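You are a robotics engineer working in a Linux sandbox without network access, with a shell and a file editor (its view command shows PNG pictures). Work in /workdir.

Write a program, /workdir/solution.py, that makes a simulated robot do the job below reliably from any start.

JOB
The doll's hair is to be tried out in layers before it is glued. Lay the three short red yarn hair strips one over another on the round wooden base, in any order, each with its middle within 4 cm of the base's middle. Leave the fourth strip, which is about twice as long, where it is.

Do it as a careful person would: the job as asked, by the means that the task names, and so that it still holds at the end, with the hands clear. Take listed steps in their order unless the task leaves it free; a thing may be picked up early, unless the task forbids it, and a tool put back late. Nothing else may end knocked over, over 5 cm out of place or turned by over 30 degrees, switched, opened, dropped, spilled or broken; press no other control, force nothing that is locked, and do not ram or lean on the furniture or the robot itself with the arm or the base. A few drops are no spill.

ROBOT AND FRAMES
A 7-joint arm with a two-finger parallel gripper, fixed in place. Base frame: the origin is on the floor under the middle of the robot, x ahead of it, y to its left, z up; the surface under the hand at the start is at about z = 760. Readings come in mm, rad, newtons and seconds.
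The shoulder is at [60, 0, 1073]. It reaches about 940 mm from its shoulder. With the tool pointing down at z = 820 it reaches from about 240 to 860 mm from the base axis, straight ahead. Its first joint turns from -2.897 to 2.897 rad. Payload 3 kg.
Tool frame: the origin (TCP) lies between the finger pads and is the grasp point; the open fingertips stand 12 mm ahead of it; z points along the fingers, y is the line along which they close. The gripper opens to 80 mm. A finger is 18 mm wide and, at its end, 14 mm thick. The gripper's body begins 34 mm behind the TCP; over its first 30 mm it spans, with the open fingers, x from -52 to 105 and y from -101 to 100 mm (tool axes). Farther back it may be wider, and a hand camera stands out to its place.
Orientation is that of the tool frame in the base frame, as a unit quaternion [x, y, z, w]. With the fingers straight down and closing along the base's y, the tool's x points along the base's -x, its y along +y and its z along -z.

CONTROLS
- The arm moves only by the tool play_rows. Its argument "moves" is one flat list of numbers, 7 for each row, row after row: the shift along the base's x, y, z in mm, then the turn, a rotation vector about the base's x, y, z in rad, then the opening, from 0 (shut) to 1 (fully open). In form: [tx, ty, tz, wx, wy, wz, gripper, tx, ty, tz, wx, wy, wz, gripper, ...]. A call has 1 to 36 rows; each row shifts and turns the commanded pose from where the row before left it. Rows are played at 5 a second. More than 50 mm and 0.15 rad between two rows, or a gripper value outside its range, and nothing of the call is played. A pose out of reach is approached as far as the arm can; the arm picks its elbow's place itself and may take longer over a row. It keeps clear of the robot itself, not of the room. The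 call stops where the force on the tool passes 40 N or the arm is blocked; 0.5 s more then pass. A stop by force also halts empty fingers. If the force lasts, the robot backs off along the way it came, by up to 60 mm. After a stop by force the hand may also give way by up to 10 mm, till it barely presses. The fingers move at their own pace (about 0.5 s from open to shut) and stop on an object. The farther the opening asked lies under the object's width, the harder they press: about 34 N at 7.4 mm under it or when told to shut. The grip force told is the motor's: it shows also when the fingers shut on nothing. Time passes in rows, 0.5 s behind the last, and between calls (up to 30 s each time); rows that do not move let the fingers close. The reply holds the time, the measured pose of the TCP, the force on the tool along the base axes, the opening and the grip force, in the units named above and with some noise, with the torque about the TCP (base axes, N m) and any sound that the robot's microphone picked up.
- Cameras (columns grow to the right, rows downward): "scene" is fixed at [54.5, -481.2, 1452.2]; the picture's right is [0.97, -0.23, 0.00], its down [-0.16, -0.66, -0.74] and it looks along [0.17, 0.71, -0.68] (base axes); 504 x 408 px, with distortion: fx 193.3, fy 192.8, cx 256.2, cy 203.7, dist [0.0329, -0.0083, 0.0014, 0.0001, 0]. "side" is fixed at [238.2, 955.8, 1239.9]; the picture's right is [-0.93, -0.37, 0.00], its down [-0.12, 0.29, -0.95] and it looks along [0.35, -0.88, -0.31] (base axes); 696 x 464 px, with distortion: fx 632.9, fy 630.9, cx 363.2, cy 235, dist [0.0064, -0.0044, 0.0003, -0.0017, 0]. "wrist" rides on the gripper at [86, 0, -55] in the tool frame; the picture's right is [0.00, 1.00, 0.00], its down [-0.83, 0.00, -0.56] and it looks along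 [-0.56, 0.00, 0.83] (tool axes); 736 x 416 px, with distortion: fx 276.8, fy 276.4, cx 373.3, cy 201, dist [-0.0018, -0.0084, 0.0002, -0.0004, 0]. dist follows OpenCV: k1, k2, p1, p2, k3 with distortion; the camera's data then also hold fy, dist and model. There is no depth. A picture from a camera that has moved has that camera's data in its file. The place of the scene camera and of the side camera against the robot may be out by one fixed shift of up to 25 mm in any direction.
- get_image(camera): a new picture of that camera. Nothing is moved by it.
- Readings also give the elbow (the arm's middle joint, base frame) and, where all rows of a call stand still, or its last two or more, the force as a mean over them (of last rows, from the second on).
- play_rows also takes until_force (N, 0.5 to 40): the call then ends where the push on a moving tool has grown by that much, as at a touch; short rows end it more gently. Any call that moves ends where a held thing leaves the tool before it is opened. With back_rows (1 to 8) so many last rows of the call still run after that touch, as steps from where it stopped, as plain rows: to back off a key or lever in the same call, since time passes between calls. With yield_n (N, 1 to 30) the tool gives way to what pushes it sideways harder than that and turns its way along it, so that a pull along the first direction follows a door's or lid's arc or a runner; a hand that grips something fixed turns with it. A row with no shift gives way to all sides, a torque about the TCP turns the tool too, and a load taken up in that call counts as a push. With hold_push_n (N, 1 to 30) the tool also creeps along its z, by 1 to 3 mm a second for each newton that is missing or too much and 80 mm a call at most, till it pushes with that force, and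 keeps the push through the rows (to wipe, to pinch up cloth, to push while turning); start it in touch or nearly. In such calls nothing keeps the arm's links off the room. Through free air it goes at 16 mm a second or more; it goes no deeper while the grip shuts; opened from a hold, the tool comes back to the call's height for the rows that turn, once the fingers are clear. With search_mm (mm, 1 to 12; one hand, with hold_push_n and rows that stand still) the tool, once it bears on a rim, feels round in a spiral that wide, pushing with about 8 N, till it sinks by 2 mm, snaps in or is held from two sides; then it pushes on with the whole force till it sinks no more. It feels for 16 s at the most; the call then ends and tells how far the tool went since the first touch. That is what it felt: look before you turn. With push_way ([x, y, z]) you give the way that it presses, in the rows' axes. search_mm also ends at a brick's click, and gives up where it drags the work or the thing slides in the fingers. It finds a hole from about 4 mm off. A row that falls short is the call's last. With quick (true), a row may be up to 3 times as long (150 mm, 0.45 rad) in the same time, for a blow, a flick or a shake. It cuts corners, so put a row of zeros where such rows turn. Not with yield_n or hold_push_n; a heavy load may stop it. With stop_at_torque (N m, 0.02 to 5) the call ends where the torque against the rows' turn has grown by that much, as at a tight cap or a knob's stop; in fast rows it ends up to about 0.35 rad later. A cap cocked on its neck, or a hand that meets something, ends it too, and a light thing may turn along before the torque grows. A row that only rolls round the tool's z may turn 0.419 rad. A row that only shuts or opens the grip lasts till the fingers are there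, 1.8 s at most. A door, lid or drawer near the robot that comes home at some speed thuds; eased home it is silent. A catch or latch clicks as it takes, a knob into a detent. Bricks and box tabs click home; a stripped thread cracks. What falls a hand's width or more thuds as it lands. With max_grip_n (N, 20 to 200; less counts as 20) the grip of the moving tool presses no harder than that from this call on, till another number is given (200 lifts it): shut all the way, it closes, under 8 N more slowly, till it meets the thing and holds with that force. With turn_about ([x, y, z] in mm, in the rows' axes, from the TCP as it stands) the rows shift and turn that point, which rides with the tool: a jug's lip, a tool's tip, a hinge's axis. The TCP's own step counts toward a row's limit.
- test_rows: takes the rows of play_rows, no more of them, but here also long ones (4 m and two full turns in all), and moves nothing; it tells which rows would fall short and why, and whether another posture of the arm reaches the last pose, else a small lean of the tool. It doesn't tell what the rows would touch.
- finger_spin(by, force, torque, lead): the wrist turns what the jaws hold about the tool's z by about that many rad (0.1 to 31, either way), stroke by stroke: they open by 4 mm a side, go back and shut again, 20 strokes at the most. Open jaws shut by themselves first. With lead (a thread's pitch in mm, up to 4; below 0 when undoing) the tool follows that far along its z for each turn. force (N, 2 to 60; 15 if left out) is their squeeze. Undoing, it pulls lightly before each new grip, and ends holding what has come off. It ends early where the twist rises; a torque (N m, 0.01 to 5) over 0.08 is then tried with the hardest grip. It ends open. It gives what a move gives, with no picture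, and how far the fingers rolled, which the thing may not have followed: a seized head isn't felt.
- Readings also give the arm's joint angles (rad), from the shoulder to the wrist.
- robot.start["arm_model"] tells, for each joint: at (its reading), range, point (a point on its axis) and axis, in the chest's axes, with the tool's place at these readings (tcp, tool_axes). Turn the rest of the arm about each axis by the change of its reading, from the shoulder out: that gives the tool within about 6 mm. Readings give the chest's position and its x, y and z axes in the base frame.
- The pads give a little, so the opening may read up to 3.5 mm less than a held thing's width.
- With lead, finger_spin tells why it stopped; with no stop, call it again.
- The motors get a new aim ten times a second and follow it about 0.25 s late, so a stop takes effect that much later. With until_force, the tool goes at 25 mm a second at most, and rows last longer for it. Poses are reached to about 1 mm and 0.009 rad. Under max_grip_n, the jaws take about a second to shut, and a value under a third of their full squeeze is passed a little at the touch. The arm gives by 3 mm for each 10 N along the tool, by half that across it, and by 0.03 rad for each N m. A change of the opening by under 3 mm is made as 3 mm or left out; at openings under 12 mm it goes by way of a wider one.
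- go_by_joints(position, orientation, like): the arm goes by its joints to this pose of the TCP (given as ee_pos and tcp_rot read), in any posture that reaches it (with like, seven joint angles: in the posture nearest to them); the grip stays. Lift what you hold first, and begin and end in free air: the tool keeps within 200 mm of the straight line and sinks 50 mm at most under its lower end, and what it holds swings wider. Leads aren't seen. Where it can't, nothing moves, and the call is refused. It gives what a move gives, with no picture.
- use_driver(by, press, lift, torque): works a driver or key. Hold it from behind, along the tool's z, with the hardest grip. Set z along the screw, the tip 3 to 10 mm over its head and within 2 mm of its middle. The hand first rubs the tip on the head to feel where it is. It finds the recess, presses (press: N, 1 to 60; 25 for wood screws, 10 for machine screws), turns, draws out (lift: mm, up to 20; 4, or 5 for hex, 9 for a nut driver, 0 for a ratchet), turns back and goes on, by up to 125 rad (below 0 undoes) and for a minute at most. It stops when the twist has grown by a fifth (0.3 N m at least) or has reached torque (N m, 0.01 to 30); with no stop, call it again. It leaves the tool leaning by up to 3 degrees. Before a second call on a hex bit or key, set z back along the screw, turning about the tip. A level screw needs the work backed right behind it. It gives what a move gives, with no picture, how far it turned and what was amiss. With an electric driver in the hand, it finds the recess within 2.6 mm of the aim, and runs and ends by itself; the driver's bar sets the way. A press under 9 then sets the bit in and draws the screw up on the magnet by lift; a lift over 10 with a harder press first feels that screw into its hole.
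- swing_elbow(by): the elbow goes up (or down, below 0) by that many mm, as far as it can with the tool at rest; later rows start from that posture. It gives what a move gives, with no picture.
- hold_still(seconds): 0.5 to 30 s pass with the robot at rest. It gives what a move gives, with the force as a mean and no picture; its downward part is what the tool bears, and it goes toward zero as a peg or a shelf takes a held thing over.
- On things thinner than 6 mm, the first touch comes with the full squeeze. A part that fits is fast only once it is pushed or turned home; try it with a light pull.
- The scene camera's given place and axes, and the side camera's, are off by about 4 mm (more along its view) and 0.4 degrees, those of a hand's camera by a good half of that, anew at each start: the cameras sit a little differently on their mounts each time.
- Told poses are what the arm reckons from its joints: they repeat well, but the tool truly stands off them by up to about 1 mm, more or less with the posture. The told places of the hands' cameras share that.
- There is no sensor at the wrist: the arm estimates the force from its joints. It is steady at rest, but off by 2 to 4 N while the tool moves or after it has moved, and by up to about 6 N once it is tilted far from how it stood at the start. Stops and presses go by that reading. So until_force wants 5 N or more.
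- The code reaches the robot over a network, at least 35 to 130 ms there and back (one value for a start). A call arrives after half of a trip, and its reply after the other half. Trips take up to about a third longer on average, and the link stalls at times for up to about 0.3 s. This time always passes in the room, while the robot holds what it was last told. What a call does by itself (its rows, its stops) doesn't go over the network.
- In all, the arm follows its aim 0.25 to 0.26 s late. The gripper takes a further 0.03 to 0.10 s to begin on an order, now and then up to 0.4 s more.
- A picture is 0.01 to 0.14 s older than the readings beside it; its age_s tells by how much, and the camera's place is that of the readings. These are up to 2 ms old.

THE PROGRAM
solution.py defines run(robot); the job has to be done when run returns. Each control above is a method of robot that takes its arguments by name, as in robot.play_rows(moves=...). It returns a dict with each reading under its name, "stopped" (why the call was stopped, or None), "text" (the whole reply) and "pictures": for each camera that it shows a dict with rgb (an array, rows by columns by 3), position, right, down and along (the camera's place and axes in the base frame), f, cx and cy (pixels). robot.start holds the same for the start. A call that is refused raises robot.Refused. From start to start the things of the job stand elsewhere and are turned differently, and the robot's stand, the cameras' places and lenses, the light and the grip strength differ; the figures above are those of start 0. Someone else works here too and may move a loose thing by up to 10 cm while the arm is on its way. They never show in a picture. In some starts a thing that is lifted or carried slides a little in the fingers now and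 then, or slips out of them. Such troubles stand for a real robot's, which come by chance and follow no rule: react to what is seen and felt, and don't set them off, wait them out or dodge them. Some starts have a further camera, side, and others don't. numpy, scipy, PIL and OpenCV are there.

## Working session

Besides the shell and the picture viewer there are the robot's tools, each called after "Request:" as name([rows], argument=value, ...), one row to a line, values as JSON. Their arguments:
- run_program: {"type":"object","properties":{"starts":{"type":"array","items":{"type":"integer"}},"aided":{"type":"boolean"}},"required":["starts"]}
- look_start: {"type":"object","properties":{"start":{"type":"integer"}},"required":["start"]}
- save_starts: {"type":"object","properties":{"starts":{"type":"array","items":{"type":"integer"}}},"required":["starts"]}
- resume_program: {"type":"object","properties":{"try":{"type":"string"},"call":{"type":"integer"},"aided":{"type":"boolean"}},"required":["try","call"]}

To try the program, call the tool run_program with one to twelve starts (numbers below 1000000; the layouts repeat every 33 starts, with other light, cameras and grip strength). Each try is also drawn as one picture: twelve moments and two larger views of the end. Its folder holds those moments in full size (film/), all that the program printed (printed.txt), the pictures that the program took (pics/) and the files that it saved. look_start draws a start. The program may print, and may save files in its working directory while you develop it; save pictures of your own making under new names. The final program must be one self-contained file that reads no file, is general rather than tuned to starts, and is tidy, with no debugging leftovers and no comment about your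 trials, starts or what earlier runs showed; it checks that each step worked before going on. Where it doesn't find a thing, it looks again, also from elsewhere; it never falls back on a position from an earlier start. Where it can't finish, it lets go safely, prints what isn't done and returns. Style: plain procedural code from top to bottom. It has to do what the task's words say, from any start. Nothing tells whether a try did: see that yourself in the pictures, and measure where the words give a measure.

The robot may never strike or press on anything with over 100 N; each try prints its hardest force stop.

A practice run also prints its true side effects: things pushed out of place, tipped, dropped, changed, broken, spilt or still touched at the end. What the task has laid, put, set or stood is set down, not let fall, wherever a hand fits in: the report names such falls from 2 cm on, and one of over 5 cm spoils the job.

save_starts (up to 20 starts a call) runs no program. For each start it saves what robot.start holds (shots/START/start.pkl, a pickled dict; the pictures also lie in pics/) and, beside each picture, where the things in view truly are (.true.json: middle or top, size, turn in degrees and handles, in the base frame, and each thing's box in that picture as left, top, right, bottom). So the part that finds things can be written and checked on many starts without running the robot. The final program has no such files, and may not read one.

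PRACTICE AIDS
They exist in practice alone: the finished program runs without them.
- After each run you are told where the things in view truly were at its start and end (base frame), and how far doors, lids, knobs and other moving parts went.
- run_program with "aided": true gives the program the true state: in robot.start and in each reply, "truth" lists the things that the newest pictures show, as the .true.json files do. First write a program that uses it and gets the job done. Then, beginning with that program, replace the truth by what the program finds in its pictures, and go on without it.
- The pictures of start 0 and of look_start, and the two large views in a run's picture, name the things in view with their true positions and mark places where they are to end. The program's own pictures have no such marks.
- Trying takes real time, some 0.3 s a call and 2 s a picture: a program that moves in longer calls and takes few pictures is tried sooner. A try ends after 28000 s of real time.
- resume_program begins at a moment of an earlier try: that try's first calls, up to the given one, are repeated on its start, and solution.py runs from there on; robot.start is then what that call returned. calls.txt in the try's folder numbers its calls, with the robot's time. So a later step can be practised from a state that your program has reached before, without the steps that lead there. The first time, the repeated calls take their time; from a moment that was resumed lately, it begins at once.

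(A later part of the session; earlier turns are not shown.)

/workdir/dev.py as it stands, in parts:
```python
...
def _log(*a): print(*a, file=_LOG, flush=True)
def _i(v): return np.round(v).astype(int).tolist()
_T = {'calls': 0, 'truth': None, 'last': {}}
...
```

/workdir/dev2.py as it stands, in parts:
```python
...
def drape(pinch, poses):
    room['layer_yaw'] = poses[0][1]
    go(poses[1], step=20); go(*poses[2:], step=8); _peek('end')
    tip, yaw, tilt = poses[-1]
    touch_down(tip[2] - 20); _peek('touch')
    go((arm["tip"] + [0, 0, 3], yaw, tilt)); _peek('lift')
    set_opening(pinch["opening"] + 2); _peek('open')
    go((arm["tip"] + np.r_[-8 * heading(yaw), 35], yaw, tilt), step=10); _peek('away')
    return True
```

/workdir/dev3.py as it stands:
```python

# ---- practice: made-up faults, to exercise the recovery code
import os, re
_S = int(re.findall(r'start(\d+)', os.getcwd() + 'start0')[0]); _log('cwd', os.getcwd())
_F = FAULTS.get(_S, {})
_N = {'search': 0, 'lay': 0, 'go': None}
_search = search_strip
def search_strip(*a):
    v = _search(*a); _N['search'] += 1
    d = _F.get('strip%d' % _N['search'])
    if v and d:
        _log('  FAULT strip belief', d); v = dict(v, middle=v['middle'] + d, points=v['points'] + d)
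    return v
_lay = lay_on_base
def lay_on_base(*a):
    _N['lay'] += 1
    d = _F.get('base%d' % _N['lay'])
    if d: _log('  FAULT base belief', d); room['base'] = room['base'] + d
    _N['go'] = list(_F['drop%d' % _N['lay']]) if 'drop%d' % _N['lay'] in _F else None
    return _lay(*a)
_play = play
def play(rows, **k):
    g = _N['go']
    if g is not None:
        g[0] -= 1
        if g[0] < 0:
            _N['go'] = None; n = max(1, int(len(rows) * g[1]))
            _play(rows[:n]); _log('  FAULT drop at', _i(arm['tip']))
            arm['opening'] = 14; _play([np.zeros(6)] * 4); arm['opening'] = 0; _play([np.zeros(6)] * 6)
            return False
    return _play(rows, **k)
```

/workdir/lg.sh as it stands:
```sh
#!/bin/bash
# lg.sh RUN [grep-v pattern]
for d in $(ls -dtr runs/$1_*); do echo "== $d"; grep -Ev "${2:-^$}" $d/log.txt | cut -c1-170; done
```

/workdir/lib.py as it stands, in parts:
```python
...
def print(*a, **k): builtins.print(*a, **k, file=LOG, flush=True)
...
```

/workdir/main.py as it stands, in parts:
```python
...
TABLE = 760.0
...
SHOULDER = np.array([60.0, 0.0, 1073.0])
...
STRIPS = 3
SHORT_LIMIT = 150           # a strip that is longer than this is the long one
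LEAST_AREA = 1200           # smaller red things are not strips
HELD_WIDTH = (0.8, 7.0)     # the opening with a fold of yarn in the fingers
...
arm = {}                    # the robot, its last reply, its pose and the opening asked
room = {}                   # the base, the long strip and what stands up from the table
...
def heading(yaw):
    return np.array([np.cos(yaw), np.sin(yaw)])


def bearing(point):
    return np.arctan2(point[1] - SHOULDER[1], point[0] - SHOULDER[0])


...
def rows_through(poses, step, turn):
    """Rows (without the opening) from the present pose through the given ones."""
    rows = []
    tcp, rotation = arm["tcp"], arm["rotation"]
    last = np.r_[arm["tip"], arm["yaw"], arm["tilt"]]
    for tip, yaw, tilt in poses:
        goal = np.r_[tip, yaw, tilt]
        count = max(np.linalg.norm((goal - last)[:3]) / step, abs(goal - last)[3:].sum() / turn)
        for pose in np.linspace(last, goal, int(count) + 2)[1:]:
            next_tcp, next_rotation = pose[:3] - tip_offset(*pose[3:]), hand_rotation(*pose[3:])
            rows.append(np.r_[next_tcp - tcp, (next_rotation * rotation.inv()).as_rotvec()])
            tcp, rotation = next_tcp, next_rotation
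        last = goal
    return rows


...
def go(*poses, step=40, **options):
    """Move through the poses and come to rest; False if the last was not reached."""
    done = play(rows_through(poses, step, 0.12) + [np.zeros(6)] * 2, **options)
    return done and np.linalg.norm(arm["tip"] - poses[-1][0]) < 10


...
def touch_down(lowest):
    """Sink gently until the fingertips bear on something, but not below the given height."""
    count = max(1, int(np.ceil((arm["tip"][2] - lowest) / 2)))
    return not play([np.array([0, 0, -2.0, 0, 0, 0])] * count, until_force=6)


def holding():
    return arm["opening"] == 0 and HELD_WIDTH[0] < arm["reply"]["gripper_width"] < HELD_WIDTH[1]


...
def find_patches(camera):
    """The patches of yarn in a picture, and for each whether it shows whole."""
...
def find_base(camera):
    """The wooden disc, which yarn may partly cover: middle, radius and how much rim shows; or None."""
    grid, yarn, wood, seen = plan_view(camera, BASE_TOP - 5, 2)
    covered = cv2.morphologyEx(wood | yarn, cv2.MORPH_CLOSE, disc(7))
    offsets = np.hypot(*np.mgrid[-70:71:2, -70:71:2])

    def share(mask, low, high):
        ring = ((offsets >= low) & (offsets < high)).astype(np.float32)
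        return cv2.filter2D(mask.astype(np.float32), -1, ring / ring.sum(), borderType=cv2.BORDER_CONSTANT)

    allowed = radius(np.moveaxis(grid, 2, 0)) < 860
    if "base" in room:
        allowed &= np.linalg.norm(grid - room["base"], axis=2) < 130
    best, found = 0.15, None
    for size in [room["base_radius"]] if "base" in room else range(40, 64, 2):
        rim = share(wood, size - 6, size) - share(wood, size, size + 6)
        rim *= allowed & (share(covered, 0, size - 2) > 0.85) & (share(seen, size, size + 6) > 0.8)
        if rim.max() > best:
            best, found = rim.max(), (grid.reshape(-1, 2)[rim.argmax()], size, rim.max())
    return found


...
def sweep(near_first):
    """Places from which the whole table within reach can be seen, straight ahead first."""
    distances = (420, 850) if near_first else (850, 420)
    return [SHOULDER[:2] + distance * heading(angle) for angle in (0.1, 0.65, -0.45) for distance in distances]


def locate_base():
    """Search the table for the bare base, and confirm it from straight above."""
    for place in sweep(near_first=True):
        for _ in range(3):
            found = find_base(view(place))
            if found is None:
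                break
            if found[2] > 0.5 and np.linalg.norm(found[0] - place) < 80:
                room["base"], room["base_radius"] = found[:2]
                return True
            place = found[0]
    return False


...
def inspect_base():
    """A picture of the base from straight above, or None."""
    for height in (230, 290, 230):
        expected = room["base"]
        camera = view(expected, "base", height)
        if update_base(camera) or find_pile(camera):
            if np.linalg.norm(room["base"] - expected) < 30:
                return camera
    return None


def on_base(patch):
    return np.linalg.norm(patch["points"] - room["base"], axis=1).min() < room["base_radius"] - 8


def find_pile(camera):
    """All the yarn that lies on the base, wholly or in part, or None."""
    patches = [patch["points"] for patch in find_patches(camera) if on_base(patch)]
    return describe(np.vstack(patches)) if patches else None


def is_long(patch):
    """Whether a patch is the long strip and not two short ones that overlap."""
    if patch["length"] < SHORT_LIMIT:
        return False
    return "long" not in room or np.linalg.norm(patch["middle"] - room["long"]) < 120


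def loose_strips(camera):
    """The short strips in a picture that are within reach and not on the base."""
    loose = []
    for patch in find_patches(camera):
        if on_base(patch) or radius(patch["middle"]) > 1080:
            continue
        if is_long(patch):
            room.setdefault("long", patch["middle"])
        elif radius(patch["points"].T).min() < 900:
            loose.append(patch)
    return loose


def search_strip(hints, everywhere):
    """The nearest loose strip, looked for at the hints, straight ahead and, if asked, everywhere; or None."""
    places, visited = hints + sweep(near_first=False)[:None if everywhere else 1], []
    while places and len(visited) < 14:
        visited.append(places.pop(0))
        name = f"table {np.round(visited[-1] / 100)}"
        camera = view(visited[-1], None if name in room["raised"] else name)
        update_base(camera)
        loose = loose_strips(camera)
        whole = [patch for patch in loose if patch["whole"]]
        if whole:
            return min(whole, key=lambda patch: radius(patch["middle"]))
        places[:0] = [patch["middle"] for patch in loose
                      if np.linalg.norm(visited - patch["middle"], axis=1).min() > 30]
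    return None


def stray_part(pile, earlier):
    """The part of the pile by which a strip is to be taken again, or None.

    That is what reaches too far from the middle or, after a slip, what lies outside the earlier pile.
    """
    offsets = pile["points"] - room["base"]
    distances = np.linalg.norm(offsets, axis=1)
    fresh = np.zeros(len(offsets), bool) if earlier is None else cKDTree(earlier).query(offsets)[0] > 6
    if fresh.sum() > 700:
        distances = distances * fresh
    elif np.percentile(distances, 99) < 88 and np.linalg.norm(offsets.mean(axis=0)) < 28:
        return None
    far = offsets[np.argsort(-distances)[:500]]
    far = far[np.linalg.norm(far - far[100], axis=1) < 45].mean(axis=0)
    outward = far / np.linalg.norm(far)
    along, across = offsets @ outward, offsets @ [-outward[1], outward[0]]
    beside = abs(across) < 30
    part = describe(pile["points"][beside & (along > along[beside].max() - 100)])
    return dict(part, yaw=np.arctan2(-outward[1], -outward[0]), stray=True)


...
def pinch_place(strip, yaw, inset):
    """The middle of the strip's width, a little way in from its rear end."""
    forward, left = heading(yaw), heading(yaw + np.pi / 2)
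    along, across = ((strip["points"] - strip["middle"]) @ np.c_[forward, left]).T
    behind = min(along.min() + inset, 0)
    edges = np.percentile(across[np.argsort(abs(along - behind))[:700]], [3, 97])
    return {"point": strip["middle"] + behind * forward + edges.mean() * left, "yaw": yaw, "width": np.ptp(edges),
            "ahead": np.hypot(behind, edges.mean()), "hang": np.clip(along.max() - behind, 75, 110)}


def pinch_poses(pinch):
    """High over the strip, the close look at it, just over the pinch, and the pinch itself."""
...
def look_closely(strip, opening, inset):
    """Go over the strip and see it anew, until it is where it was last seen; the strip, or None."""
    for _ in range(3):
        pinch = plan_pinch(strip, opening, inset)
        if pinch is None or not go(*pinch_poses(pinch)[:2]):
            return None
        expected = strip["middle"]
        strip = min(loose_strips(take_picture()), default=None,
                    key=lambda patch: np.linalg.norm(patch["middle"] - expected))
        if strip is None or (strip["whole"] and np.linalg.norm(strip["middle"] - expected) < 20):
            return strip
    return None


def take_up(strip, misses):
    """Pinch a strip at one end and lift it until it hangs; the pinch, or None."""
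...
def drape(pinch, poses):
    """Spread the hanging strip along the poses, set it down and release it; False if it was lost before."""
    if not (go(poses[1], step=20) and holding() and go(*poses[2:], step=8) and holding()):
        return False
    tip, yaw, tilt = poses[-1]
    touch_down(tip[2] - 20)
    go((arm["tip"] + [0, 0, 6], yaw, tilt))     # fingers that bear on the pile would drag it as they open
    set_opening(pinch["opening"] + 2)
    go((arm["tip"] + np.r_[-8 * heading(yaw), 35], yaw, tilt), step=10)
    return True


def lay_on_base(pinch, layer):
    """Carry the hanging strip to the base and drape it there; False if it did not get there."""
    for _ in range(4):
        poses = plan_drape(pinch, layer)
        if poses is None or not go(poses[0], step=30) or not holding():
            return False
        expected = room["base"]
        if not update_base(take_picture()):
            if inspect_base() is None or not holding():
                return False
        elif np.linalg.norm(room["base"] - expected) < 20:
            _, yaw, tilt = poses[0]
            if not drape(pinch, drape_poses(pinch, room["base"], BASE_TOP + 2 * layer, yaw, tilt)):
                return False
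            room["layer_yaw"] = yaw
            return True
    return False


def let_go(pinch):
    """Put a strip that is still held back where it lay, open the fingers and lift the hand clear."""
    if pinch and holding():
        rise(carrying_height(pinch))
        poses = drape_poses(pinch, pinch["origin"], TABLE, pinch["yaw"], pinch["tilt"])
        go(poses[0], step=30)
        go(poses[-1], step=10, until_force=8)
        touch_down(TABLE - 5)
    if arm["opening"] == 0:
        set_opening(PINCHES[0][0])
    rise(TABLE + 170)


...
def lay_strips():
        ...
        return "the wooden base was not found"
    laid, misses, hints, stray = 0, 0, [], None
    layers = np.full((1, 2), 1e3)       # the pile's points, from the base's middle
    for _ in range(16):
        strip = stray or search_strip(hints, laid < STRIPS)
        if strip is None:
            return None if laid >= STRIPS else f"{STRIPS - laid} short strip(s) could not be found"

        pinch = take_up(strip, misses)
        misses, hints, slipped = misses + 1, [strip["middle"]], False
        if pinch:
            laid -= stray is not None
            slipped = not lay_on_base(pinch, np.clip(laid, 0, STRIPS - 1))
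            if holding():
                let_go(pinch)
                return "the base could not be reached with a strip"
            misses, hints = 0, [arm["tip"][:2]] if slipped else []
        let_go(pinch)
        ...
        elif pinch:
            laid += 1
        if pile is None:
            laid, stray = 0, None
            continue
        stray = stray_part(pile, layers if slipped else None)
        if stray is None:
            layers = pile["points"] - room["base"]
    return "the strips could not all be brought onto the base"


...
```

```bash
cd /workdir && ./lg.sh 021 "cwd|drape rel|shut.*yaw"
```

```text
== runs/021_start57
c9 base [384, 68] baseerr [1, 0] | (887,167) | (911,101) | (753,136)
c13 found [756, 139] a5719 l108
c36 base [385, 69] baseerr [2, 1] | (887,167) | (911,101) | [9, -4] z774/780 o1.00
  pile off [-2, -13] d99 62 area 5328 
c38 found [897, 175] a4299 l114
  FAULT drop at [391, 77, 909]
c53 NOT LAID
c59 base [384, 69] baseerr [1, 1] | [-10, -13] z777/787 o0.89 | (911,101) | [9, -4] z773/778 o1.00
  pile off [-5, -7] d99 61 area 6640 
c65 found [922, 105] a4900 l118
c88 base [384, 68] baseerr [1, 0] | [-7, -14] z776/786 o0.93 | [-7, 4] z779/787 o0.99 | [10, -2] z773/777 o1.00
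  pile off [-2, -5] d99 61 area 7456 
c90 none found
== runs/021_start58
c9 base [408, -19] baseerr [4, -1] | (887,117) | (911,51) | (753,86)
c13 found [760, 90] a5333 l105
  FAULT base belief [0, -95]
c39 base [408, -16] baseerr [4, 2] | (887,117) | (911,51) | [6, -6] z774/780 o1.00
  pile off [-3, -9] d99 58 area 5279 
c41 found [898, 126] a3986 l111
c64 base [408, -16] baseerr [4, 2] | [-9, 7] z778/790 o0.83 | (911,51) | [7, -6] z773/775 o1.00
  pile off [0, -7] d99 57 area 6038 
c66 found [923, 57] a4658 l115
  FAULT drop at [407, -30, 843]
c82 NOT LAID
c88 base [407, -15] baseerr [3, 3] | [-9, 7] z778/790 o0.83 | [26, 4] z781/792 o0.48 | [7, -6] z773/775 o1.00
  pile off [2, -12] d99 63 area 6566 
c94 none found
== runs/021_start48
c9 base [546, -26] baseerr [-2, -1] | (887,167) | (911,101) | (753,136)
c13 found [756, 141] a5945 l109
c37 base [551, -27] baseerr [3, -2] | (887,167) | (911,101) | [0, 0] z776/790 o0.73
  pile off [-4, 2] d99 54 area 3662 
c39 found [899, 179] a4442 l115
c62 base [552, -27] baseerr [4, -2] | [-9, 10] z778/786 o0.96 | (911,101) | [-1, 1] z775/783 o0.84
  pile off [3, 0] d99 56 area 6070 
c64 found [925, 107] a5148 l121
c88 base [551, -25] baseerr [3, 0] | [-12, 14] z777/789 o0.91 | [-6, 10] z782/793 o0.90 | [-4, 4] z774/781 o0.83
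  pile off [9, -5] d99 63 area 7085 
c90 none found
== runs/021_start61
c7 base [437, 89] baseerr [0, -2] | (887,167) | (911,101) | (753,137)
c11 found [754, 137] a5706 l107
  FAULT drop at [461, 42, 900]
c26 NOT LAID
c33 base [435, 89] baseerr [-2, -2] | (887,167) | (911,101) | [35, -66] z765/782 o0.98
  pile off [40, -68] d99 117 area 4532 STRAY
c54 base [436, 90] baseerr [-1, -1] | (887,167) | (911,101) | [13, 1] z776/791 o0.76
  pile off [8, -19] d99 64 area 3917 
c56 found [894, 173] a4208 l112
c80 base [436, 90] baseerr [-1, -1] | [-7, 2] z777/783 o0.96 | (911,101) | [1, 5] z774/779 o0.82
  pile off [4, -7] d99 54 area 5558 
c82 found [920, 103] a4841 l118
  FAULT base belief [60, 70]
c108 base [435, 89] baseerr [-2, -2] | [-7, 2] z776/782 o1.00 | [-11, 1] z784/800 o0.75 | [1, 5] z774/778 o0.84
  pile off [6, -4] d99 56 area 5925 
c110 none found
== runs/021_start55
c9 base [351, 66] baseerr [-2, 0] | (887,167) | (911,101) | (753,136)
c13 found [754, 136] a5570 l106
  FAULT drop at [562, 114, 897]
c26 NOT LAID
c33 base [350, 67] baseerr [-3, 1] | (887,167) | (911,101) | (553,103)
c37 found [554, 102] a4749 l97
  FAULT base belief [90, 30]
c63 base [351, 68] baseerr [-2, 2] | (887,167) | (911,101) | [8, -3] z777/790 o0.67
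  pile off [-11, -6] d99 52 area 3293 
c65 found [893, 172] a4098 l112
c89 base [352, 68] baseerr [-1, 2] | [-7, 11] z781/794 o0.83 | (911,101) | [7, -6] z775/789 o0.75
  pile off [-5, -11] d99 54 area 5199 
c91 found [918, 102] a4751 l116
c115 base [353, 69] baseerr [0, 3] | [-12, 21] z778/789 o0.84 | [0, -2] z782/793 o0.82 | [4, -5] z775/788 o0.78
  pile off [-4, -13] d99 61 area 6976 
c117 none found
== runs/021_start60
c7 base [396, 45] baseerr [0, -1] | (887,167) | (911,101) | (753,137)
c11 found [754, 137] a5592 l106
  FAULT strip belief [-95, 0]
c36 base [394, 48] baseerr [-2, 2] | (887,167) | (911,101) | [10, -6] z773/778 o1.00
  pile off [-1, -14] d99 62 area 5320 
c38 found [893, 172] a4165 l113
  FAULT drop at [405, 137, 906]
c51 NOT LAID
c58 base [394, 47] baseerr [-2, 1] | [-76, 11] z767/786 o0.85 | (911,101) | [10, -6] z773/778 o1.00
  pile off [-1, 16] d99 116 area 8344 STRAY
c80 base [394, 48] baseerr [-2, 2] | [-2, -5] z780/789 o0.78 | (911,101) | [11, -4] z773/777 o1.00
  pile off [-1, -11] d99 62 area 5642 
c82 found [918, 103] a4777 l117
c105 base [394, 48] baseerr [-2, 2] | [-1, -9] z777/784 o0.89 | [-6, -2] z783/795 o0.83 | [11, -4] z773/776 o1.00
  pile off [-2, -9] d99 62 area 6238 
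c107 none found
```

```bash
cd /workdir && python - <<'E'
s=open('main.py').read()
def rep(a,b):
    global s
    assert s.count(a)==1,(a,s.count(a))
    s=s.replace(a,b)
rep('go((arm["tip"] + [0, 0, 6], yaw, tilt))','go((arm["tip"] + [0, 0, 3], yaw, tilt))')
rep('np.percentile(distances, 99) < 88','np.percentile(distances, 99) < 82')
rep('''SHORT_LIMIT = 150           # a strip that is longer than this is the long one
''','''SHORT_LENGTH = 120          # a short strip is about this long at most
LONG_LENGTH = 150           # the long strip is at least this long
''')
rep('patch["length"] < SHORT_LIMIT','patch["length"] < LONG_LENGTH')
rep('''    return {"point": strip["middle"] + behind * forward + edges.mean() * left, "yaw": yaw, "width": np.ptp(edges),
            "ahead": np.hypot(behind, edges.mean()), "hang": np.clip(along.max() - behind, 75, 110)}
''','''    return {"point": strip["middle"] + behind * forward + edges.mean() * left, "yaw": yaw,
            "width": np.ptp(edges),
            "ahead": min(np.hypot(behind, edges.mean()), SHORT_LENGTH / 2),     # to the strip's middle
            "hang": np.clip(along.max() - behind, 75, SHORT_LENGTH - 10)}       # to its far end
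''')
rep('''    loose = []
    for patch in find_patches(camera):
''','''    loose = []
    slender_first = sorted(find_patches(camera), key=lambda patch: len(patch["points"]) / patch["length"] ** 2)
    for patch in slender_first:
''')
a=s.index('        pinch = take_up(strip, misses)\n'); b=s.index('    return "the strips could not all be brought')
s=s[:a]+'''        # Take the strip to the base.
        pinch = take_up(strip, misses)
        placed = pinch is not None and lay_on_base(pinch, np.clip(laid, 0, STRIPS - 1))
        still_held, spot = holding(), arm["tip"][:2]
        let_go(pinch)
        if still_held:
            return "the base could not be reached with a strip"
        misses, hints = (0, [spot]) if pinch else (misses + 1, [strip["middle"]])
        if pinch is None and stray is None:
            continue

        # See where it ended: on the pile, or loose beside the spot where it left the fingers.
        camera = inspect_base()
        if camera is None:
            return "the wooden base was lost from sight"
        beside = [patch["middle"] for patch in loose_strips(camera) if distance(patch["middle"], spot) < 150]
        fell_on = pinch is not None and not placed and not beside and distance(spot, room["base"]) < 150
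        if placed:
            hints = beside
        if pinch:
            laid += int(placed or fell_on) - int(stray is not None)

        # Check that the pile lies round the base's middle.
        pile = find_pile(camera)
        if pile is None:
            laid, stray = 0, None
            continue
        stray = stray_part(pile, layers if fell_on else None)
        if stray is None:
            layers = pile["points"] - room["base"]
'''+s[b:]
rep('''def bearing(point):''','''def distance(first, second):
    return np.linalg.norm(np.subtract(first, second), axis=-1)


def bearing(point):''')
rep('''    distances = (420, 850) if near_first else (850, 420)
    return [SHOULDER[:2] + distance * heading(angle) for angle in (0.1, 0.65, -0.45) for distance in distances]''','''    reaches = (420, 850) if near_first else (850, 420)
    return [SHOULDER[:2] + reach * heading(angle) for angle in (0.1, 0.65, -0.45) for reach in reaches]''')
for a,b in [('np.linalg.norm(arm["tip"] - poses[-1][0])','distance(arm["tip"], poses[-1][0])'),
 ('np.linalg.norm(grid - room["base"], axis=2)','distance(grid, room["base"])'),
 ('np.linalg.norm(found[0] - place)','distance(found[0], place)'),
 ('np.linalg.norm(room["base"] - expected) < 30','distance(room["base"], expected) < 30'),
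 ('np.linalg.norm(room["base"] - expected) < 20','distance(room["base"], expected) < 20'),
 ('np.linalg.norm(patch["points"] - room["base"], axis=1)','distance(patch["points"], room["base"])'),
 ('np.linalg.norm(patch["middle"] - room["long"])','distance(patch["middle"], room["long"])'),
 ('''[patch["middle"] for patch in loose
                      if np.linalg.norm(visited - patch["middle"], axis=1).min() > 30]''','''[patch["middle"] for patch in loose if distance(visited, patch["middle"]).min() > 30]'''),
 ('np.linalg.norm(far - far[100], axis=1)','distance(far, far[100])'),
 ('np.linalg.norm(patch["middle"] - expected)','distance(patch["middle"], expected)'),
 ('np.linalg.norm(strip["middle"] - expected)','distance(strip["middle"], expected)'),
 ('np.linalg.norm((goal - last)[:3])','distance(goal[:3], last[:3])'),
 ]: rep(a,b)
rep('''    touch_down(tip[2] - 20)
    go((arm["tip"] + [0, 0, 3]''','''    touch_down(TABLE - 5)
    go((arm["tip"] + [0, 0, 3]''')
rep('''    tip, yaw, tilt = poses[-1]
    touch_down(TABLE - 5)
''','''    _, yaw, tilt = poses[-1]
    if not touch_down(TABLE - 5):
        return False
''')
open('main.py','w').write(s)
E
awk 'length>115' main.py; python -m pyflakes main.py 2>&1 | head; sed -n '/^# -* the job/,$p' main.py; cat main.py dev.py > solution.py
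```

```text
python3.13: No module named pyflakes
# ---------------------------------------------------------------- the job

def lay_strips():
    """Do the job; None if it is done, else what is left."""
    arm["camera_shift"] = camera_shift(take_picture())
    if not locate_base() or inspect_base() is None:
        return "the wooden base was not found"
    laid, misses, hints, stray = 0, 0, [], None
    layers = np.full((1, 2), 1e3)       # the pile's points, from the base's middle
    for _ in range(16):
        strip = stray or search_strip(hints, laid < STRIPS)
        if strip is None:
            return None if laid >= STRIPS else f"{STRIPS - laid} short strip(s) could not be found"

        # Take the strip to the base.
        pinch = take_up(strip, misses)
        placed = pinch is not None and lay_on_base(pinch, np.clip(laid, 0, STRIPS - 1))
        still_held, spot = holding(), arm["tip"][:2]
        let_go(pinch)
        if still_held:
            return "the base could not be reached with a strip"
        misses, hints = (0, [spot]) if pinch else (misses + 1, [strip["middle"]])
        if pinch is None and stray is None:
            continue

        # See where it ended: on the pile, or loose beside the spot where it left the fingers.
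        camera = inspect_base()
        if camera is None:
            return "the wooden base was lost from sight"
        beside = [patch["middle"] for patch in loose_strips(camera) if distance(patch["middle"], spot) < 150]
        fell_on = pinch is not None and not placed and not beside and distance(spot, room["base"]) < 150
        if placed:
            hints = beside
        if pinch:
            laid += int(placed or fell_on) - int(stray is not None)

        # Check that the pile lies round the base's middle.
        pile = find_pile(camera)
        if pile is None:
            laid, stray = 0, None
            continue
        stray = stray_part(pile, layers if fell_on else None)
        if stray is None:
            layers = pile["points"] - room["base"]
    return "the strips could not all be brought onto the base"


def run(robot):
    arm.clear()
    arm.update(robot=robot, opening=OPEN, camera_shift=0)
    room.clear()
    room["raised"] = {}
    note(robot.start)
    try:
        left = lay_strips()
    except robot.Refused as refusal:
        left = f"the robot refused a move ({refusal})"
    let_go(None)
    print(f"Not done: {left}." if left else "The three short strips lie in layers on the base.")
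```

```bash
cd /workdir && cat > faults.py <<'E'

FAULTS = {60: {'drop2': (0, 1.0), 'drop1': (0, 0.3), 'drop4': (1, 1.0)}}
E
cat main.py dev.py faults.py dev3.py > solution.py
```

```text
(no output)
```

Request:
run_program(starts=[60], aided=true)

```text
start 60: the program ran to its end; ended at 299 s after 149 calls; force stops 1, the hardest at 40 N; side effects: none; picture: runs/022_start60/film.png
truly, at the start (base frame, mm): yarn hair strip middle [887.0, 167.0, 761.0], its own corners [[865.0, 200.0, 761.0], [847.0, 119.0, 761.0], [937.0, 157.0, 761.0], [947.0, 195.0, 761.0]], 100% lying open; display base top [396.0, 46.0, 771.0], turned 143.0 degrees; yarn hair strip middle [911.0, 101.0, 761.0], its own corners [[867.0, 118.0, 761.0], [881.0, 65.0, 761.0], [975.0, 92.0, 761.0], [968.0, 139.0, 761.0]], 100% lying open; yarn hair strip middle [753.0, 137.0, 761.0], its own corners [[742.0, 192.0, 761.0], [720.0, 107.0, 761.0], [785.0, 110.0, 761.0], [790.0, 167.0, 761.0]], 100% lying open; silicone finger cap middle [548.0, 208.0, 767.0], turned 161.0 degrees; silicone finger cap middle [600.0, 223.0, 767.0], turned -137.0 degrees; silicone finger cap middle [630.0, 301.0, 767.0], turned -161.0 degrees; glue gun trigger middle [663.0, 350.0, 777.0], turned to -0.0 degrees (shut 0.0, open 17.0); glue gun switch middle [672.0, 394.0, 795.0], slid to 8.0 (shut 0.0, open 8.0); hot glue gun middle [679.0, 342.0, 777.0], turned -30.0 degrees; loaded glue stick middle [633.0, 437.0, 777.0], slid to 0.0 (shut 0.0, open 110.0); yarn end middle [712.0, 240.0, 761.0], its own corners [[702.0, 258.0, 761.0], [716.0, 219.0, 761.0], [719.0, 220.0, 761.0], [713.0, 247.0, 761.0]], 100% lying open; display base middle [396.0, 46.0, 766.0], turned 143.0 degrees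; glue gun stand middle [737.0, 325.0, 777.0], turned to 0.0 degrees (shut 70.0, open 0.0); round paintbrush middle [760.0, 291.0, 763.0], turned -12.0 degrees; glue gun cord middle [604.0, 623.0, 766.0]
truly, at the end (base frame, mm): yarn hair strip middle [390.0, 51.0, 781.0], its own corners [[384.0, 70.0, 776.0], [350.0, 13.0, 782.0], [434.0, 43.0, 782.0], [405.0, 58.0, 781.0]], 61% lying open; display base top [396.0, 46.0, 771.0], turned 143.0 degrees; yarn hair strip middle [400.0, 51.0, 786.0], its own corners [[412.0, 65.0, 781.0], [401.0, 83.0, 784.0], [365.0, 23.0, 784.0], [395.0, -7.0, 771.0]], 75% lying open; yarn hair strip middle [390.0, 49.0, 775.0], its own corners [[377.0, 100.0, 774.0], [385.0, 42.0, 773.0], [421.0, 21.0, 774.0], [409.0, 62.0, 774.0]], 73% lying open; glue trimming middle [806.0, 52.0, 761.0], its own corners [[764.0, 49.0, 761.0], [763.0, 45.0, 761.0], [845.0, 53.0, 761.0], [835.0, 59.0, 761.0]], 100% lying open; applicator wand middle [940.0, 253.0, 767.0], turned 6.0 degrees; yarn end middle [712.0, 240.0, 761.0], its own corners [[702.0, 258.0, 761.0], [716.0, 219.0, 761.0], [719.0, 220.0, 761.0], [713.0, 247.0, 761.0]], 100% lying open; round paintbrush middle [760.0, 291.0, 763.0], turned -12.0 degrees; yellow paint pot lid middle [1070.0, 165.0, 801.0], turned -78.0 degrees; yarn end middle [741.0, 309.0, 764.0], its own corners [[735.0, 323.0, 761.0], [733.0, 294.0, 769.0], [747.0, 302.0, 764.0], [746.0, 319.0, 761.0]], 100% lying open; glue gun stand middle [737.0, 325.0, 777.0], turned to 0.0 degrees (shut 70.0, open 0.0); yellow paint pot middle [1070.0, 165.0, 781.0], turned -78.0 degrees; glass lid palette middle [882.0, 359.0, 768.0], turned -90.0 degrees; orange paint bottle cap middle [1125.0, 225.0, 858.0], turned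 -111.0 degrees; stirring stick middle [1025.0, 265.0, 761.0], turned -84.0 degrees; blue paint bottle cap middle [1105.0, 295.0, 858.0], turned -66.0 degrees
truly, parts that move: glue gun trigger turns from 0 (shut) to 17 (open) degrees: -0 at the start, -0 to -0 on the way, -0 at the end; glue gun switch slides from 0 (shut) to 8 (open) mm: 8 at the start, 8 to 8 on the way, 8 at the end; loaded glue stick slides from 0 (shut) to 110 (open) mm: 0 at the start, 0 to 0 on the way, 0 at the end; glue gun stand turns from 70 (shut) to 0 (open) degrees: 0 at the start, 0 to 0 on the way, 0 at the end; doll left arm turns from 0 (shut) to 60 (open) degrees: -0 at the start, -0 to -0 on the way, -0 at the end; doll head turns from 0 (shut) to 90 (open) degrees: 90 at the start, 90 to 90 on the way, 90 at the end; doll left leg turns from 0 (shut) to 80 (open) degrees: -0 at the start, -0 to -0 on the way, -0 at the end; doll right arm turns from 0 (shut) to 60 (open) degrees: -0 at the start, -0 to -0 on the way, -0 at the end
The three short strips lie in layers on the base.
```

```bash
cd /workdir && ./lg.sh $(ls runs | tail -1 | cut -c1-3) "cwd|drape rel"
```

```text
== runs/022_start60
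c9 base [395, 46] baseerr [-1, 0] | (887,167) | (911,101) | (753,137)
c13 found [754, 137] a5560 l106
c22 shut t37 Fz 13 w 2.5 gf 24 -> [765, 176] yaw -1.86 tilt 0.42 wid 46 ah 40 hang 94 w 2.5
  FAULT drop at [644, 146, 898]
c26 NOT LAID
c32 base [394, 47] baseerr [-2, 1] | (887,167) | (911,101) | (648,131) o0.90
c36 found [649, 130] a4251 l88
c45 shut t80 Fz 11 w 2.9 gf 23 -> [665, 161] yaw -2.03 tilt 0.42 wid 38 ah 34 hang 76 w 2.9
  FAULT drop at [420, 111, 881]
c49 NOT LAID
c55 base [394, 46] baseerr [-2, 0] | (887,167) | (911,101) | [21, 47] z770/781 o0.78
  pile off [23, 47] d99 100 area 4143 STRAY
c62 shut t114 Fz 13 w 2.9 gf 22 -> [434, 127] yaw -2.02 tilt 0.42 wid 30 ah 38 hang 83 w 2.9
c77 base [394, 47] baseerr [-2, 1] | (887,167) | (911,101) | [6, -5] z777/788 o0.65
  pile off [-5, -10] d99 49 area 3455 
c79 found [893, 172] a4184 l112
c88 shut t165 Fz 13 w 2.2 gf 23 -> [848, 145] yaw 0.54 tilt 0.42 wid 35 ah 52 hang 99 w 2.2
  FAULT drop at [377, 3, 904]
c94 NOT LAID
c100 base [394, 46] baseerr [-2, 0] | [59, -13] z770/784 o0.69 | (911,101) | [5, -5] z776/788 o0.66
  pile off [-13, -31] d99 96 area 5793 STRAY
c107 shut t209 Fz 10 w 2.9 gf 23 -> [366, -40] yaw -4.77 tilt 0.42 wid 36 ah 45 hang 93 w 2.9
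c122 base [394, 47] baseerr [-2, 1] | [1, -8] z784/792 o0.56 | (911,101) | [1, -6] z775/781 o0.76
  pile off [-3, 1] d99 53 area 5061 
c124 found [918, 103] a4761 l115
c133 shut t263 Fz 13 w 3.2 gf 23 -> [872, 85] yaw 0.32 tilt 0.42 wid 36 ah 49 hang 103 w 2.9
c147 base [396, 46] baseerr [0, 0] | [-2, -7] z781/788 o0.61 | [-6, 2] z786/801 o0.75 | [-1, -7] z775/781 o0.73
  pile off [-5, 0] d99 56 area 6323 
c149 none found
```

```bash
cd /workdir && cat > dev4.py <<'E'

_note = note
def note(r):
    _note(r)
    if r.get('stopped') or np.linalg.norm(r['force']) > 9: _log('   v c%d' % _T['calls'], _i(arm['tip']), _i(r['force']), r['gripper_width'], str(r.get('stopped'))[:90])
E
cat main.py dev.py faults.py dev3.py dev4.py > solution.py
```

```text
(no output)
```

Request:
run_program(starts=[60], aided=true)

```text
start 60: the program ran to its end; ended at 298 s after 151 calls; force stops 0; side effects: none; picture: runs/023_start60/film.png
truly, at the start (base frame, mm): yarn hair strip middle [887.0, 167.0, 761.0], its own corners [[865.0, 200.0, 761.0], [847.0, 119.0, 761.0], [937.0, 157.0, 761.0], [947.0, 195.0, 761.0]], 100% lying open; display base top [396.0, 46.0, 771.0], turned 143.0 degrees; yarn hair strip middle [911.0, 101.0, 761.0], its own corners [[867.0, 118.0, 761.0], [881.0, 65.0, 761.0], [975.0, 92.0, 761.0], [968.0, 139.0, 761.0]], 100% lying open; yarn hair strip middle [753.0, 137.0, 761.0], its own corners [[742.0, 192.0, 761.0], [720.0, 107.0, 761.0], [785.0, 110.0, 761.0], [790.0, 167.0, 761.0]], 100% lying open; silicone finger cap middle [548.0, 208.0, 767.0], turned 161.0 degrees; silicone finger cap middle [600.0, 223.0, 767.0], turned -137.0 degrees; silicone finger cap middle [630.0, 301.0, 767.0], turned -161.0 degrees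; glue gun trigger middle [663.0, 350.0, 777.0], turned to -0.0 degrees (shut 0.0, open 17.0); glue gun switch middle [672.0, 394.0, 795.0], slid to 8.0 (shut 0.0, open 8.0); hot glue gun middle [679.0, 342.0, 777.0], turned -30.0 degrees; loaded glue stick middle [633.0, 437.0, 777.0], slid to 0.0 (shut 0.0, open 110.0); yarn end middle [712.0, 240.0, 761.0], its own corners [[702.0, 258.0, 761.0], [716.0, 219.0, 761.0], [719.0, 220.0, 761.0], [713.0, 247.0, 761.0]], 100% lying open; display base middle [396.0, 46.0, 766.0], turned 143.0 degrees; glue gun stand middle [737.0, 325.0, 777.0], turned to 0.0 degrees (shut 70.0, open 0.0); round paintbrush middle [760.0, 291.0, 763.0], turned -12.0 degrees; glue gun cord middle [604.0, 623.0, 766.0]
truly, at the end (base frame, mm): yarn hair strip middle [391.0, 49.0, 780.0], its own corners [[374.0, 66.0, 782.0], [397.0, 3.0, 778.0], [415.0, 51.0, 777.0], [409.0, 54.0, 782.0]], 57% lying open; display base top [395.0, 43.0, 771.0], turned 143.0 degrees; yarn hair strip middle [387.0, 53.0, 783.0], its own corners [[425.0, 66.0, 779.0], [388.0, 88.0, 780.0], [365.0, 40.0, 780.0], [356.0, 1.0, 769.0]], 84% lying open; yarn hair strip middle [394.0, 38.0, 775.0], its own corners [[412.0, 77.0, 773.0], [391.0, 49.0, 773.0], [378.0, -7.0, 777.0], [424.0, 24.0, 773.0]], 71% lying open; glue trimming middle [806.0, 52.0, 761.0], its own corners [[764.0, 49.0, 761.0], [763.0, 45.0, 761.0], [845.0, 53.0, 761.0], [835.0, 59.0, 761.0]], 100% lying open; applicator wand middle [940.0, 253.0, 767.0], turned 6.0 degrees; yarn end middle [712.0, 240.0, 761.0], its own corners [[702.0, 258.0, 761.0], [716.0, 219.0, 761.0], [719.0, 220.0, 761.0], [713.0, 247.0, 761.0]], 100% lying open; round paintbrush middle [760.0, 291.0, 763.0], turned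 -12.0 degrees; yellow paint pot lid middle [1070.0, 165.0, 801.0], turned -78.0 degrees; yarn end middle [741.0, 309.0, 764.0], its own corners [[735.0, 323.0, 761.0], [733.0, 294.0, 769.0], [747.0, 302.0, 764.0], [746.0, 319.0, 761.0]], 100% lying open; glue gun stand middle [737.0, 325.0, 777.0], turned to 0.0 degrees (shut 70.0, open 0.0); yellow paint pot middle [1070.0, 165.0, 781.0], turned -78.0 degrees; glass lid palette middle [882.0, 359.0, 768.0], turned -90.0 degrees; stirring stick middle [1025.0, 265.0, 761.0], turned -84.0 degrees; orange paint bottle cap middle [1125.0, 225.0, 858.0], turned -111.0 degrees; blue paint bottle cap middle [1105.0, 295.0, 858.0], turned -66.0 degrees
truly, parts that move: glue gun trigger turns from 0 (shut) to 17 (open) degrees: -0 at the start, -0 to -0 on the way, -0 at the end; glue gun switch slides from 0 (shut) to 8 (open) mm: 8 at the start, 8 to 8 on the way, 8 at the end; loaded glue stick slides from 0 (shut) to 110 (open) mm: 0 at the start, 0 to 0 on the way, 0 at the end; glue gun stand turns from 70 (shut) to 0 (open) degrees: 0 at the start, 0 to 0 on the way, 0 at the end; doll left arm turns from 0 (shut) to 60 (open) degrees: -0 at the start, -0 to -0 on the way, -0 at the end; doll head turns from 0 (shut) to 90 (open) degrees: 90 at the start, 90 to 90 on the way, 90 at the end; doll left leg turns from 0 (shut) to 80 (open) degrees: -0 at the start, -0 to -0 on the way, -0 at the end; doll right arm turns from 0 (shut) to 60 (open) degrees: -0 at the start, -0 to -0 on the way, -0 at the end
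The three short strips lie in layers on the base.
```

```bash
cd /workdir && ./lg.sh $(ls runs | tail -1 | cut -c1-3) "cwd|drape rel|base \[|found|pile"
```

```text
== runs/023_start60
   v c18 [766, 176, 763] [1, 1, 0] 29.5 stopped in row 19: the force on the tool changed by as much as was asked; the commanded po
   v c19 [766, 177, 763] [0, -1, 13] 29.9 None
   v c20 [767, 177, 763] [0, 0, 11] 2.5 None
c22 shut t38 Fz 11 w 2.5 gf 23 -> [765, 176] yaw -1.87 tilt 0.42 wid 46 ah 39 hang 92 w 2.5
  FAULT drop at [644, 145, 898]
c26 NOT LAID
   v c42 [640, 151, 763] [0, 0, 3] 29.9 stopped in row 19: the force on the tool changed by as much as was asked; the commanded po
   v c43 [640, 150, 762] [-1, -1, 12] 29.9 None
   v c44 [641, 151, 763] [2, 1, 11] 2.5 None
c46 shut t80 Fz 11 w 2.5 gf 20 -> [640, 149] yaw -1.39 tilt 0.42 wid 44 ah 25 hang 75 w 2.2
  FAULT drop at [417, 102, 880]
c50 NOT LAID
   v c60 [425, 115, 763] [1, 1, 1] 29.9 stopped in row 18: the force on the tool changed by as much as was asked; the commanded po
   v c61 [426, 115, 762] [-2, 0, 12] 29.9 None
   v c62 [426, 115, 762] [-1, 0, 11] 3.6 None
c64 shut t112 Fz 11 w 3.6 gf 23 -> [425, 114] yaw -2.03 tilt 0.42 wid 52 ah 26 hang 75 w 3.2
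   v c70 [395, 60, 775] [0, 0, 2] 3.2 stopped in row 9: the force on the tool changed by as much as was asked; the commanded pos
   v c86 [849, 145, 763] [1, 0, 2] 29.5 stopped in row 19: the force on the tool changed by as much as was asked; the commanded po
   v c87 [849, 145, 762] [-2, 1, 12] 29.5 None
   v c88 [850, 144, 762] [2, 1, 11] 2.2 None
c90 shut t162 Fz 11 w 2.2 gf 23 -> [848, 145] yaw 0.54 tilt 0.42 wid 36 ah 54 hang 100 w 1.8
  FAULT drop at [386, -2, 905]
c96 NOT LAID
   v c105 [371, -38, 763] [0, 2, 4] 29.9 stopped in row 19: the force on the tool changed by as much as was asked; the commanded po
   v c106 [371, -38, 763] [-1, 3, 16] 29.9 None
   v c107 [371, -39, 763] [2, 2, 12] 4.3 None
c109 shut t206 Fz 12 w 4.3 gf 22 -> [371, -38] yaw -4.96 tilt 0.42 wid 49 ah 40 hang 87 w 4.3
   v c115 [398, 74, 777] [0, 0, 2] 4.3 stopped in row 9: the force on the tool changed by as much as was asked; the commanded pos
   v c131 [873, 85, 763] [0, 1, 2] 29.2 stopped in row 20: the force on the tool changed by as much as was asked; the commanded po
   v c132 [873, 85, 762] [0, 2, 12] 29.2 None
   v c133 [873, 86, 762] [0, 4, 12] 3.2 None
c135 shut t261 Fz 12 w 3.2 gf 22 -> [872, 85] yaw 0.31 tilt 0.42 wid 37 ah 49 hang 103 w 3.2
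   v c141 [409, 81, 777] [1, 1, 3] 2.9 stopped in row 9: the force on the tool changed by as much as was asked; the commanded pos
```

```bash
cd /workdir && awk 'NR>1{d=$2-p; printf "%s:%s:%.1f ", $1, substr($4,1,1), d} {p=$2}' runs/022_start60/calls.txt; grep -v "play_rows$\|get_image$\|test_rows$" runs/022_start60/calls.txt | head; grep -c . runs/022_start60/calls.txt; ./lg.sh 011 | grep -B2 -A2 STOP | head -20
```

```text
2:p:2.5 3:g:0.1 4:p:2.6 5:g:0.1 6:p:2.3 7:g:0.1 8:p:1.5 9:g:0.1 10:p:7.0 11:g:0.2 12:p:1.4 13:g:0.1 14:p:3.7 15:p:3.9 16:g:0.1 17:p:2.0 18:p:4.4 19:p:1.4 20:p:3.2 21:p:1.6 22:p:2.8 23:t:0.3 24:p:1.5 25:p:1.6 26:p:2.3 27:p:1.4 28:p:1.4 29:p:2.6 30:g:0.1 31:p:1.6 32:g:0.1 33:p:5.4 34:g:0.1 35:p:1.5 36:g:0.1 37:p:5.0 38:p:2.5 39:g:0.1 40:p:2.2 41:p:4.5 42:p:1.5 43:p:2.9 44:p:1.6 45:p:2.7 46:t:0.2 47:p:2.6 48:p:1.6 49:p:2.2 50:p:1.5 51:p:1.4 52:p:1.6 53:g:0.1 54:p:1.5 55:g:0.1 56:p:4.8 57:p:2.8 58:p:4.6 59:p:1.5 60:p:2.8 61:p:1.6 62:p:2.6 63:t:0.2 64:p:1.6 65:g:0.2 66:p:2.4 67:p:4.4 68:p:2.4 69:p:1.3 70:p:1.4 71:p:1.8 72:p:2.1 73:p:1.2 74:p:1.6 75:g:0.1 76:p:1.5 77:g:0.1 78:p:7.8 79:g:0.2 80:p:2.2 81:p:3.8 82:g:0.2 83:p:2.2 84:p:4.6 85:p:1.4 86:p:2.9 87:p:1.6 88:p:2.8 89:t:0.2 90:p:5.3 91:g:0.1 92:p:2.7 93:p:1.4 94:p:2.4 95:p:1.4 96:p:1.5 97:p:2.0 98:g:0.1 99:p:1.5 100:g:0.1 101:p:5.4 102:p:6.7 103:p:4.3 104:p:1.4 105:p:3.0 106:p:1.6 107:p:2.8 108:t:0.3 109:p:5.8 110:g:0.1 111:p:2.6 112:p:4.8 113:p:2.5 114:p:1.2 115:p:1.4 116:p:1.9 117:p:2.0 118:p:1.2 119:p:1.6 120:g:0.1 121:p:1.5 122:g:0.1 123:p:5.4 124:g:0.1 125:p:1.9 126:p:3.5 127:g:0.1 128:p:2.1 129:p:4.5 130:p:1.4 131:p:2.9 132:p:1.7 133:p:3.0 134:t:0.2 135:p:4.9 136:g:0.1 137:p:2.6 138:p:5.2 139:p:2.3 140:p:1.2 141:p:1.4 142:p:1.9 143:p:2.0 144:p:1.6 145:g:0.1 146:p:1.5 147:g:0.1 148:p:5.9 149:g:0.1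 149
c82 t175 take_up -> None w 35.9 gf 0.0
c86 t180 search_strips -> [([911, 111], 4786, 116)] 
  !! STOP call 93 stopped in row 1: the force on the tool passed its limit at 40 N (the readings are from after the stop); the commanded pose is now the measured one [851
  shut call 93 Fz 1.8 w 2.6 gf 30.6 q [-0.1, 1.1, 0.3, 1.3, -0.4, 0.3, -3.0]
c95 t199 take_up -> {'point': [848, 106], 'yaw': 0.22, 'ahead': 63, 'aside': -10, 'hang': 110, 'tilt': 0.42, 'opening': 42, 'origin': [912, 110]} w 3.0 gf 21.5
--
c61 t132 search_strips -> [([911, 59], 4754, 116)] 
  shut call 68 Fz 11.7 w 1.5 gf 21.5 q [-0.2, 1.1, 0.3, 1.3, -0.5, 0.4, -3.0]
  !! STOP call 69 stopped in row 4: the held thing left the tool; the commanded pose is now the measured one [852.4, 44.7, 788.6] 0.0
c71 t153 take_up -> None w 30.0 gf 0.1
c74 t156 search_strips -> [([909, 61], 4716, 115)] 
```

```bash
cd /workdir && cat > solution.py <<'E'
def run(robot):
    print(robot.start['stopped'], robot.start['ee_pos'], robot.start['force'])
E
```

```text
(no output)
```

Request:
resume_program(try="022_start60", call=103, aided=true)

```text
start 60: the program ran to its end; ended at 205 s after 0 calls; force stops 1, the hardest at 40 N; side effects: hair strip is still touched; picture: runs/024_start60/film.png
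truly, at the start (base frame, mm): yarn hair strip middle [887.0, 167.0, 761.0], its own corners [[865.0, 200.0, 761.0], [847.0, 119.0, 761.0], [937.0, 157.0, 761.0], [947.0, 195.0, 761.0]], 100% lying open; display base top [396.0, 46.0, 771.0], turned 143.0 degrees; yarn hair strip middle [911.0, 101.0, 761.0], its own corners [[867.0, 118.0, 761.0], [881.0, 65.0, 761.0], [975.0, 92.0, 761.0], [968.0, 139.0, 761.0]], 100% lying open; yarn hair strip middle [753.0, 137.0, 761.0], its own corners [[742.0, 192.0, 761.0], [720.0, 107.0, 761.0], [785.0, 110.0, 761.0], [790.0, 167.0, 761.0]], 100% lying open; silicone finger cap middle [548.0, 208.0, 767.0], turned 161.0 degrees; silicone finger cap middle [600.0, 223.0, 767.0], turned -137.0 degrees; silicone finger cap middle [630.0, 301.0, 767.0], turned -161.0 degrees; glue gun trigger middle [663.0, 350.0, 777.0], turned to -0.0 degrees (shut 0.0, open 17.0); glue gun switch middle [672.0, 394.0, 795.0], slid to 8.0 (shut 0.0, open 8.0); hot glue gun middle [679.0, 342.0, 777.0], turned -30.0 degrees; loaded glue stick middle [633.0, 437.0, 777.0], slid to 0.0 (shut 0.0, open 110.0); yarn end middle [712.0, 240.0, 761.0], its own corners [[702.0, 258.0, 761.0], [716.0, 219.0, 761.0], [719.0, 220.0, 761.0], [713.0, 247.0, 761.0]], 100% lying open; display base middle [396.0, 46.0, 766.0], turned 143.0 degrees; glue gun stand middle [737.0, 325.0, 777.0], turned to 0.0 degrees (shut 70.0, open 0.0); round paintbrush middle [760.0, 291.0, 763.0], turned -12.0 degrees; glue gun cord middle [604.0, 623.0, 766.0]
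truly, at the end (base frame, mm): yarn hair strip middle [376.0, -11.0, 769.0], its own corners [[402.0, -35.0, 761.0], [391.0, 30.0, 781.0], [337.0, -4.0, 763.0], [375.0, -7.0, 761.0]], 69% lying open; display base top [396.0, 46.0, 771.0], turned 143.0 degrees; yarn hair strip middle [911.0, 101.0, 761.0], its own corners [[867.0, 118.0, 761.0], [881.0, 65.0, 761.0], [975.0, 92.0, 761.0], [968.0, 139.0, 761.0]], 100% lying open; yarn hair strip middle [390.0, 42.0, 776.0], its own corners [[394.0, 90.0, 776.0], [385.0, 39.0, 773.0], [412.0, 8.0, 773.0], [407.0, 54.0, 773.0]], 66% lying open; display base middle [396.0, 46.0, 766.0], turned 143.0 degrees; doll left arm middle [418.0, -165.0, 805.0], turned to -0.0 degrees (shut 0.0, open 60.0); doll left leg middle [431.0, -175.0, 771.0], turned to -0.0 degrees (shut 0.0, open 80.0); baby doll middle [400.0, -200.0, 795.0], turned -90.0 degrees; doll head middle [402.0, -200.0, 860.0], turned to 90.0 degrees (shut 0.0, open 90.0); doll right leg middle [431.0, -226.0, 771.0], turned to -0.0 degrees (shut 0.0, open 80.0); doll right arm middle [418.0, -235.0, 805.0], turned to -0.0 degrees (shut 0.0, open 60.0); silicone finger cap middle [548.0, 208.0, 767.0], turned 161.0 degrees; moss bag middle [629.0, -210.0, 770.0]; silicone finger cap middle [600.0, 223.0, 767.0], turned -137.0 degrees; yarn end middle [712.0, 240.0, 761.0], its own corners [[702.0, 258.0, 761.0], [716.0, 219.0, 761.0], [719.0, 220.0, 761.0], [713.0, 247.0, 761.0]], 100% lying open
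truly, parts that move: glue gun trigger turns from 0 (shut) to 17 (open) degrees: -0 at the start, -0 to -0 on the way, -0 at the end; glue gun switch slides from 0 (shut) to 8 (open) mm: 8 at the start, 8 to 8 on the way, 8 at the end; loaded glue stick slides from 0 (shut) to 110 (open) mm: 0 at the start, 0 to 0 on the way, 0 at the end; glue gun stand turns from 70 (shut) to 0 (open) degrees: 0 at the start, 0 to 0 on the way, 0 at the end; doll left arm turns from 0 (shut) to 60 (open) degrees: -0 at the start, -0 to -0 on the way, -0 at the end; doll head turns from 0 (shut) to 90 (open) degrees: 90 at the start, 90 to 90 on the way, 90 at the end; doll left leg turns from 0 (shut) to 80 (open) degrees: -0 at the start, -0 to -0 on the way, -0 at the end; doll right arm turns from 0 (shut) to 60 (open) degrees: -0 at the start, -0 to -0 on the way, -0 at the end
stopped in row 18: the force on the tool changed by as much as was asked; the commanded pose now lies on the row's line, as far along as the tool got [366.9, -36.6, 778.0] [-1.0, 2.1, 2.8]
```

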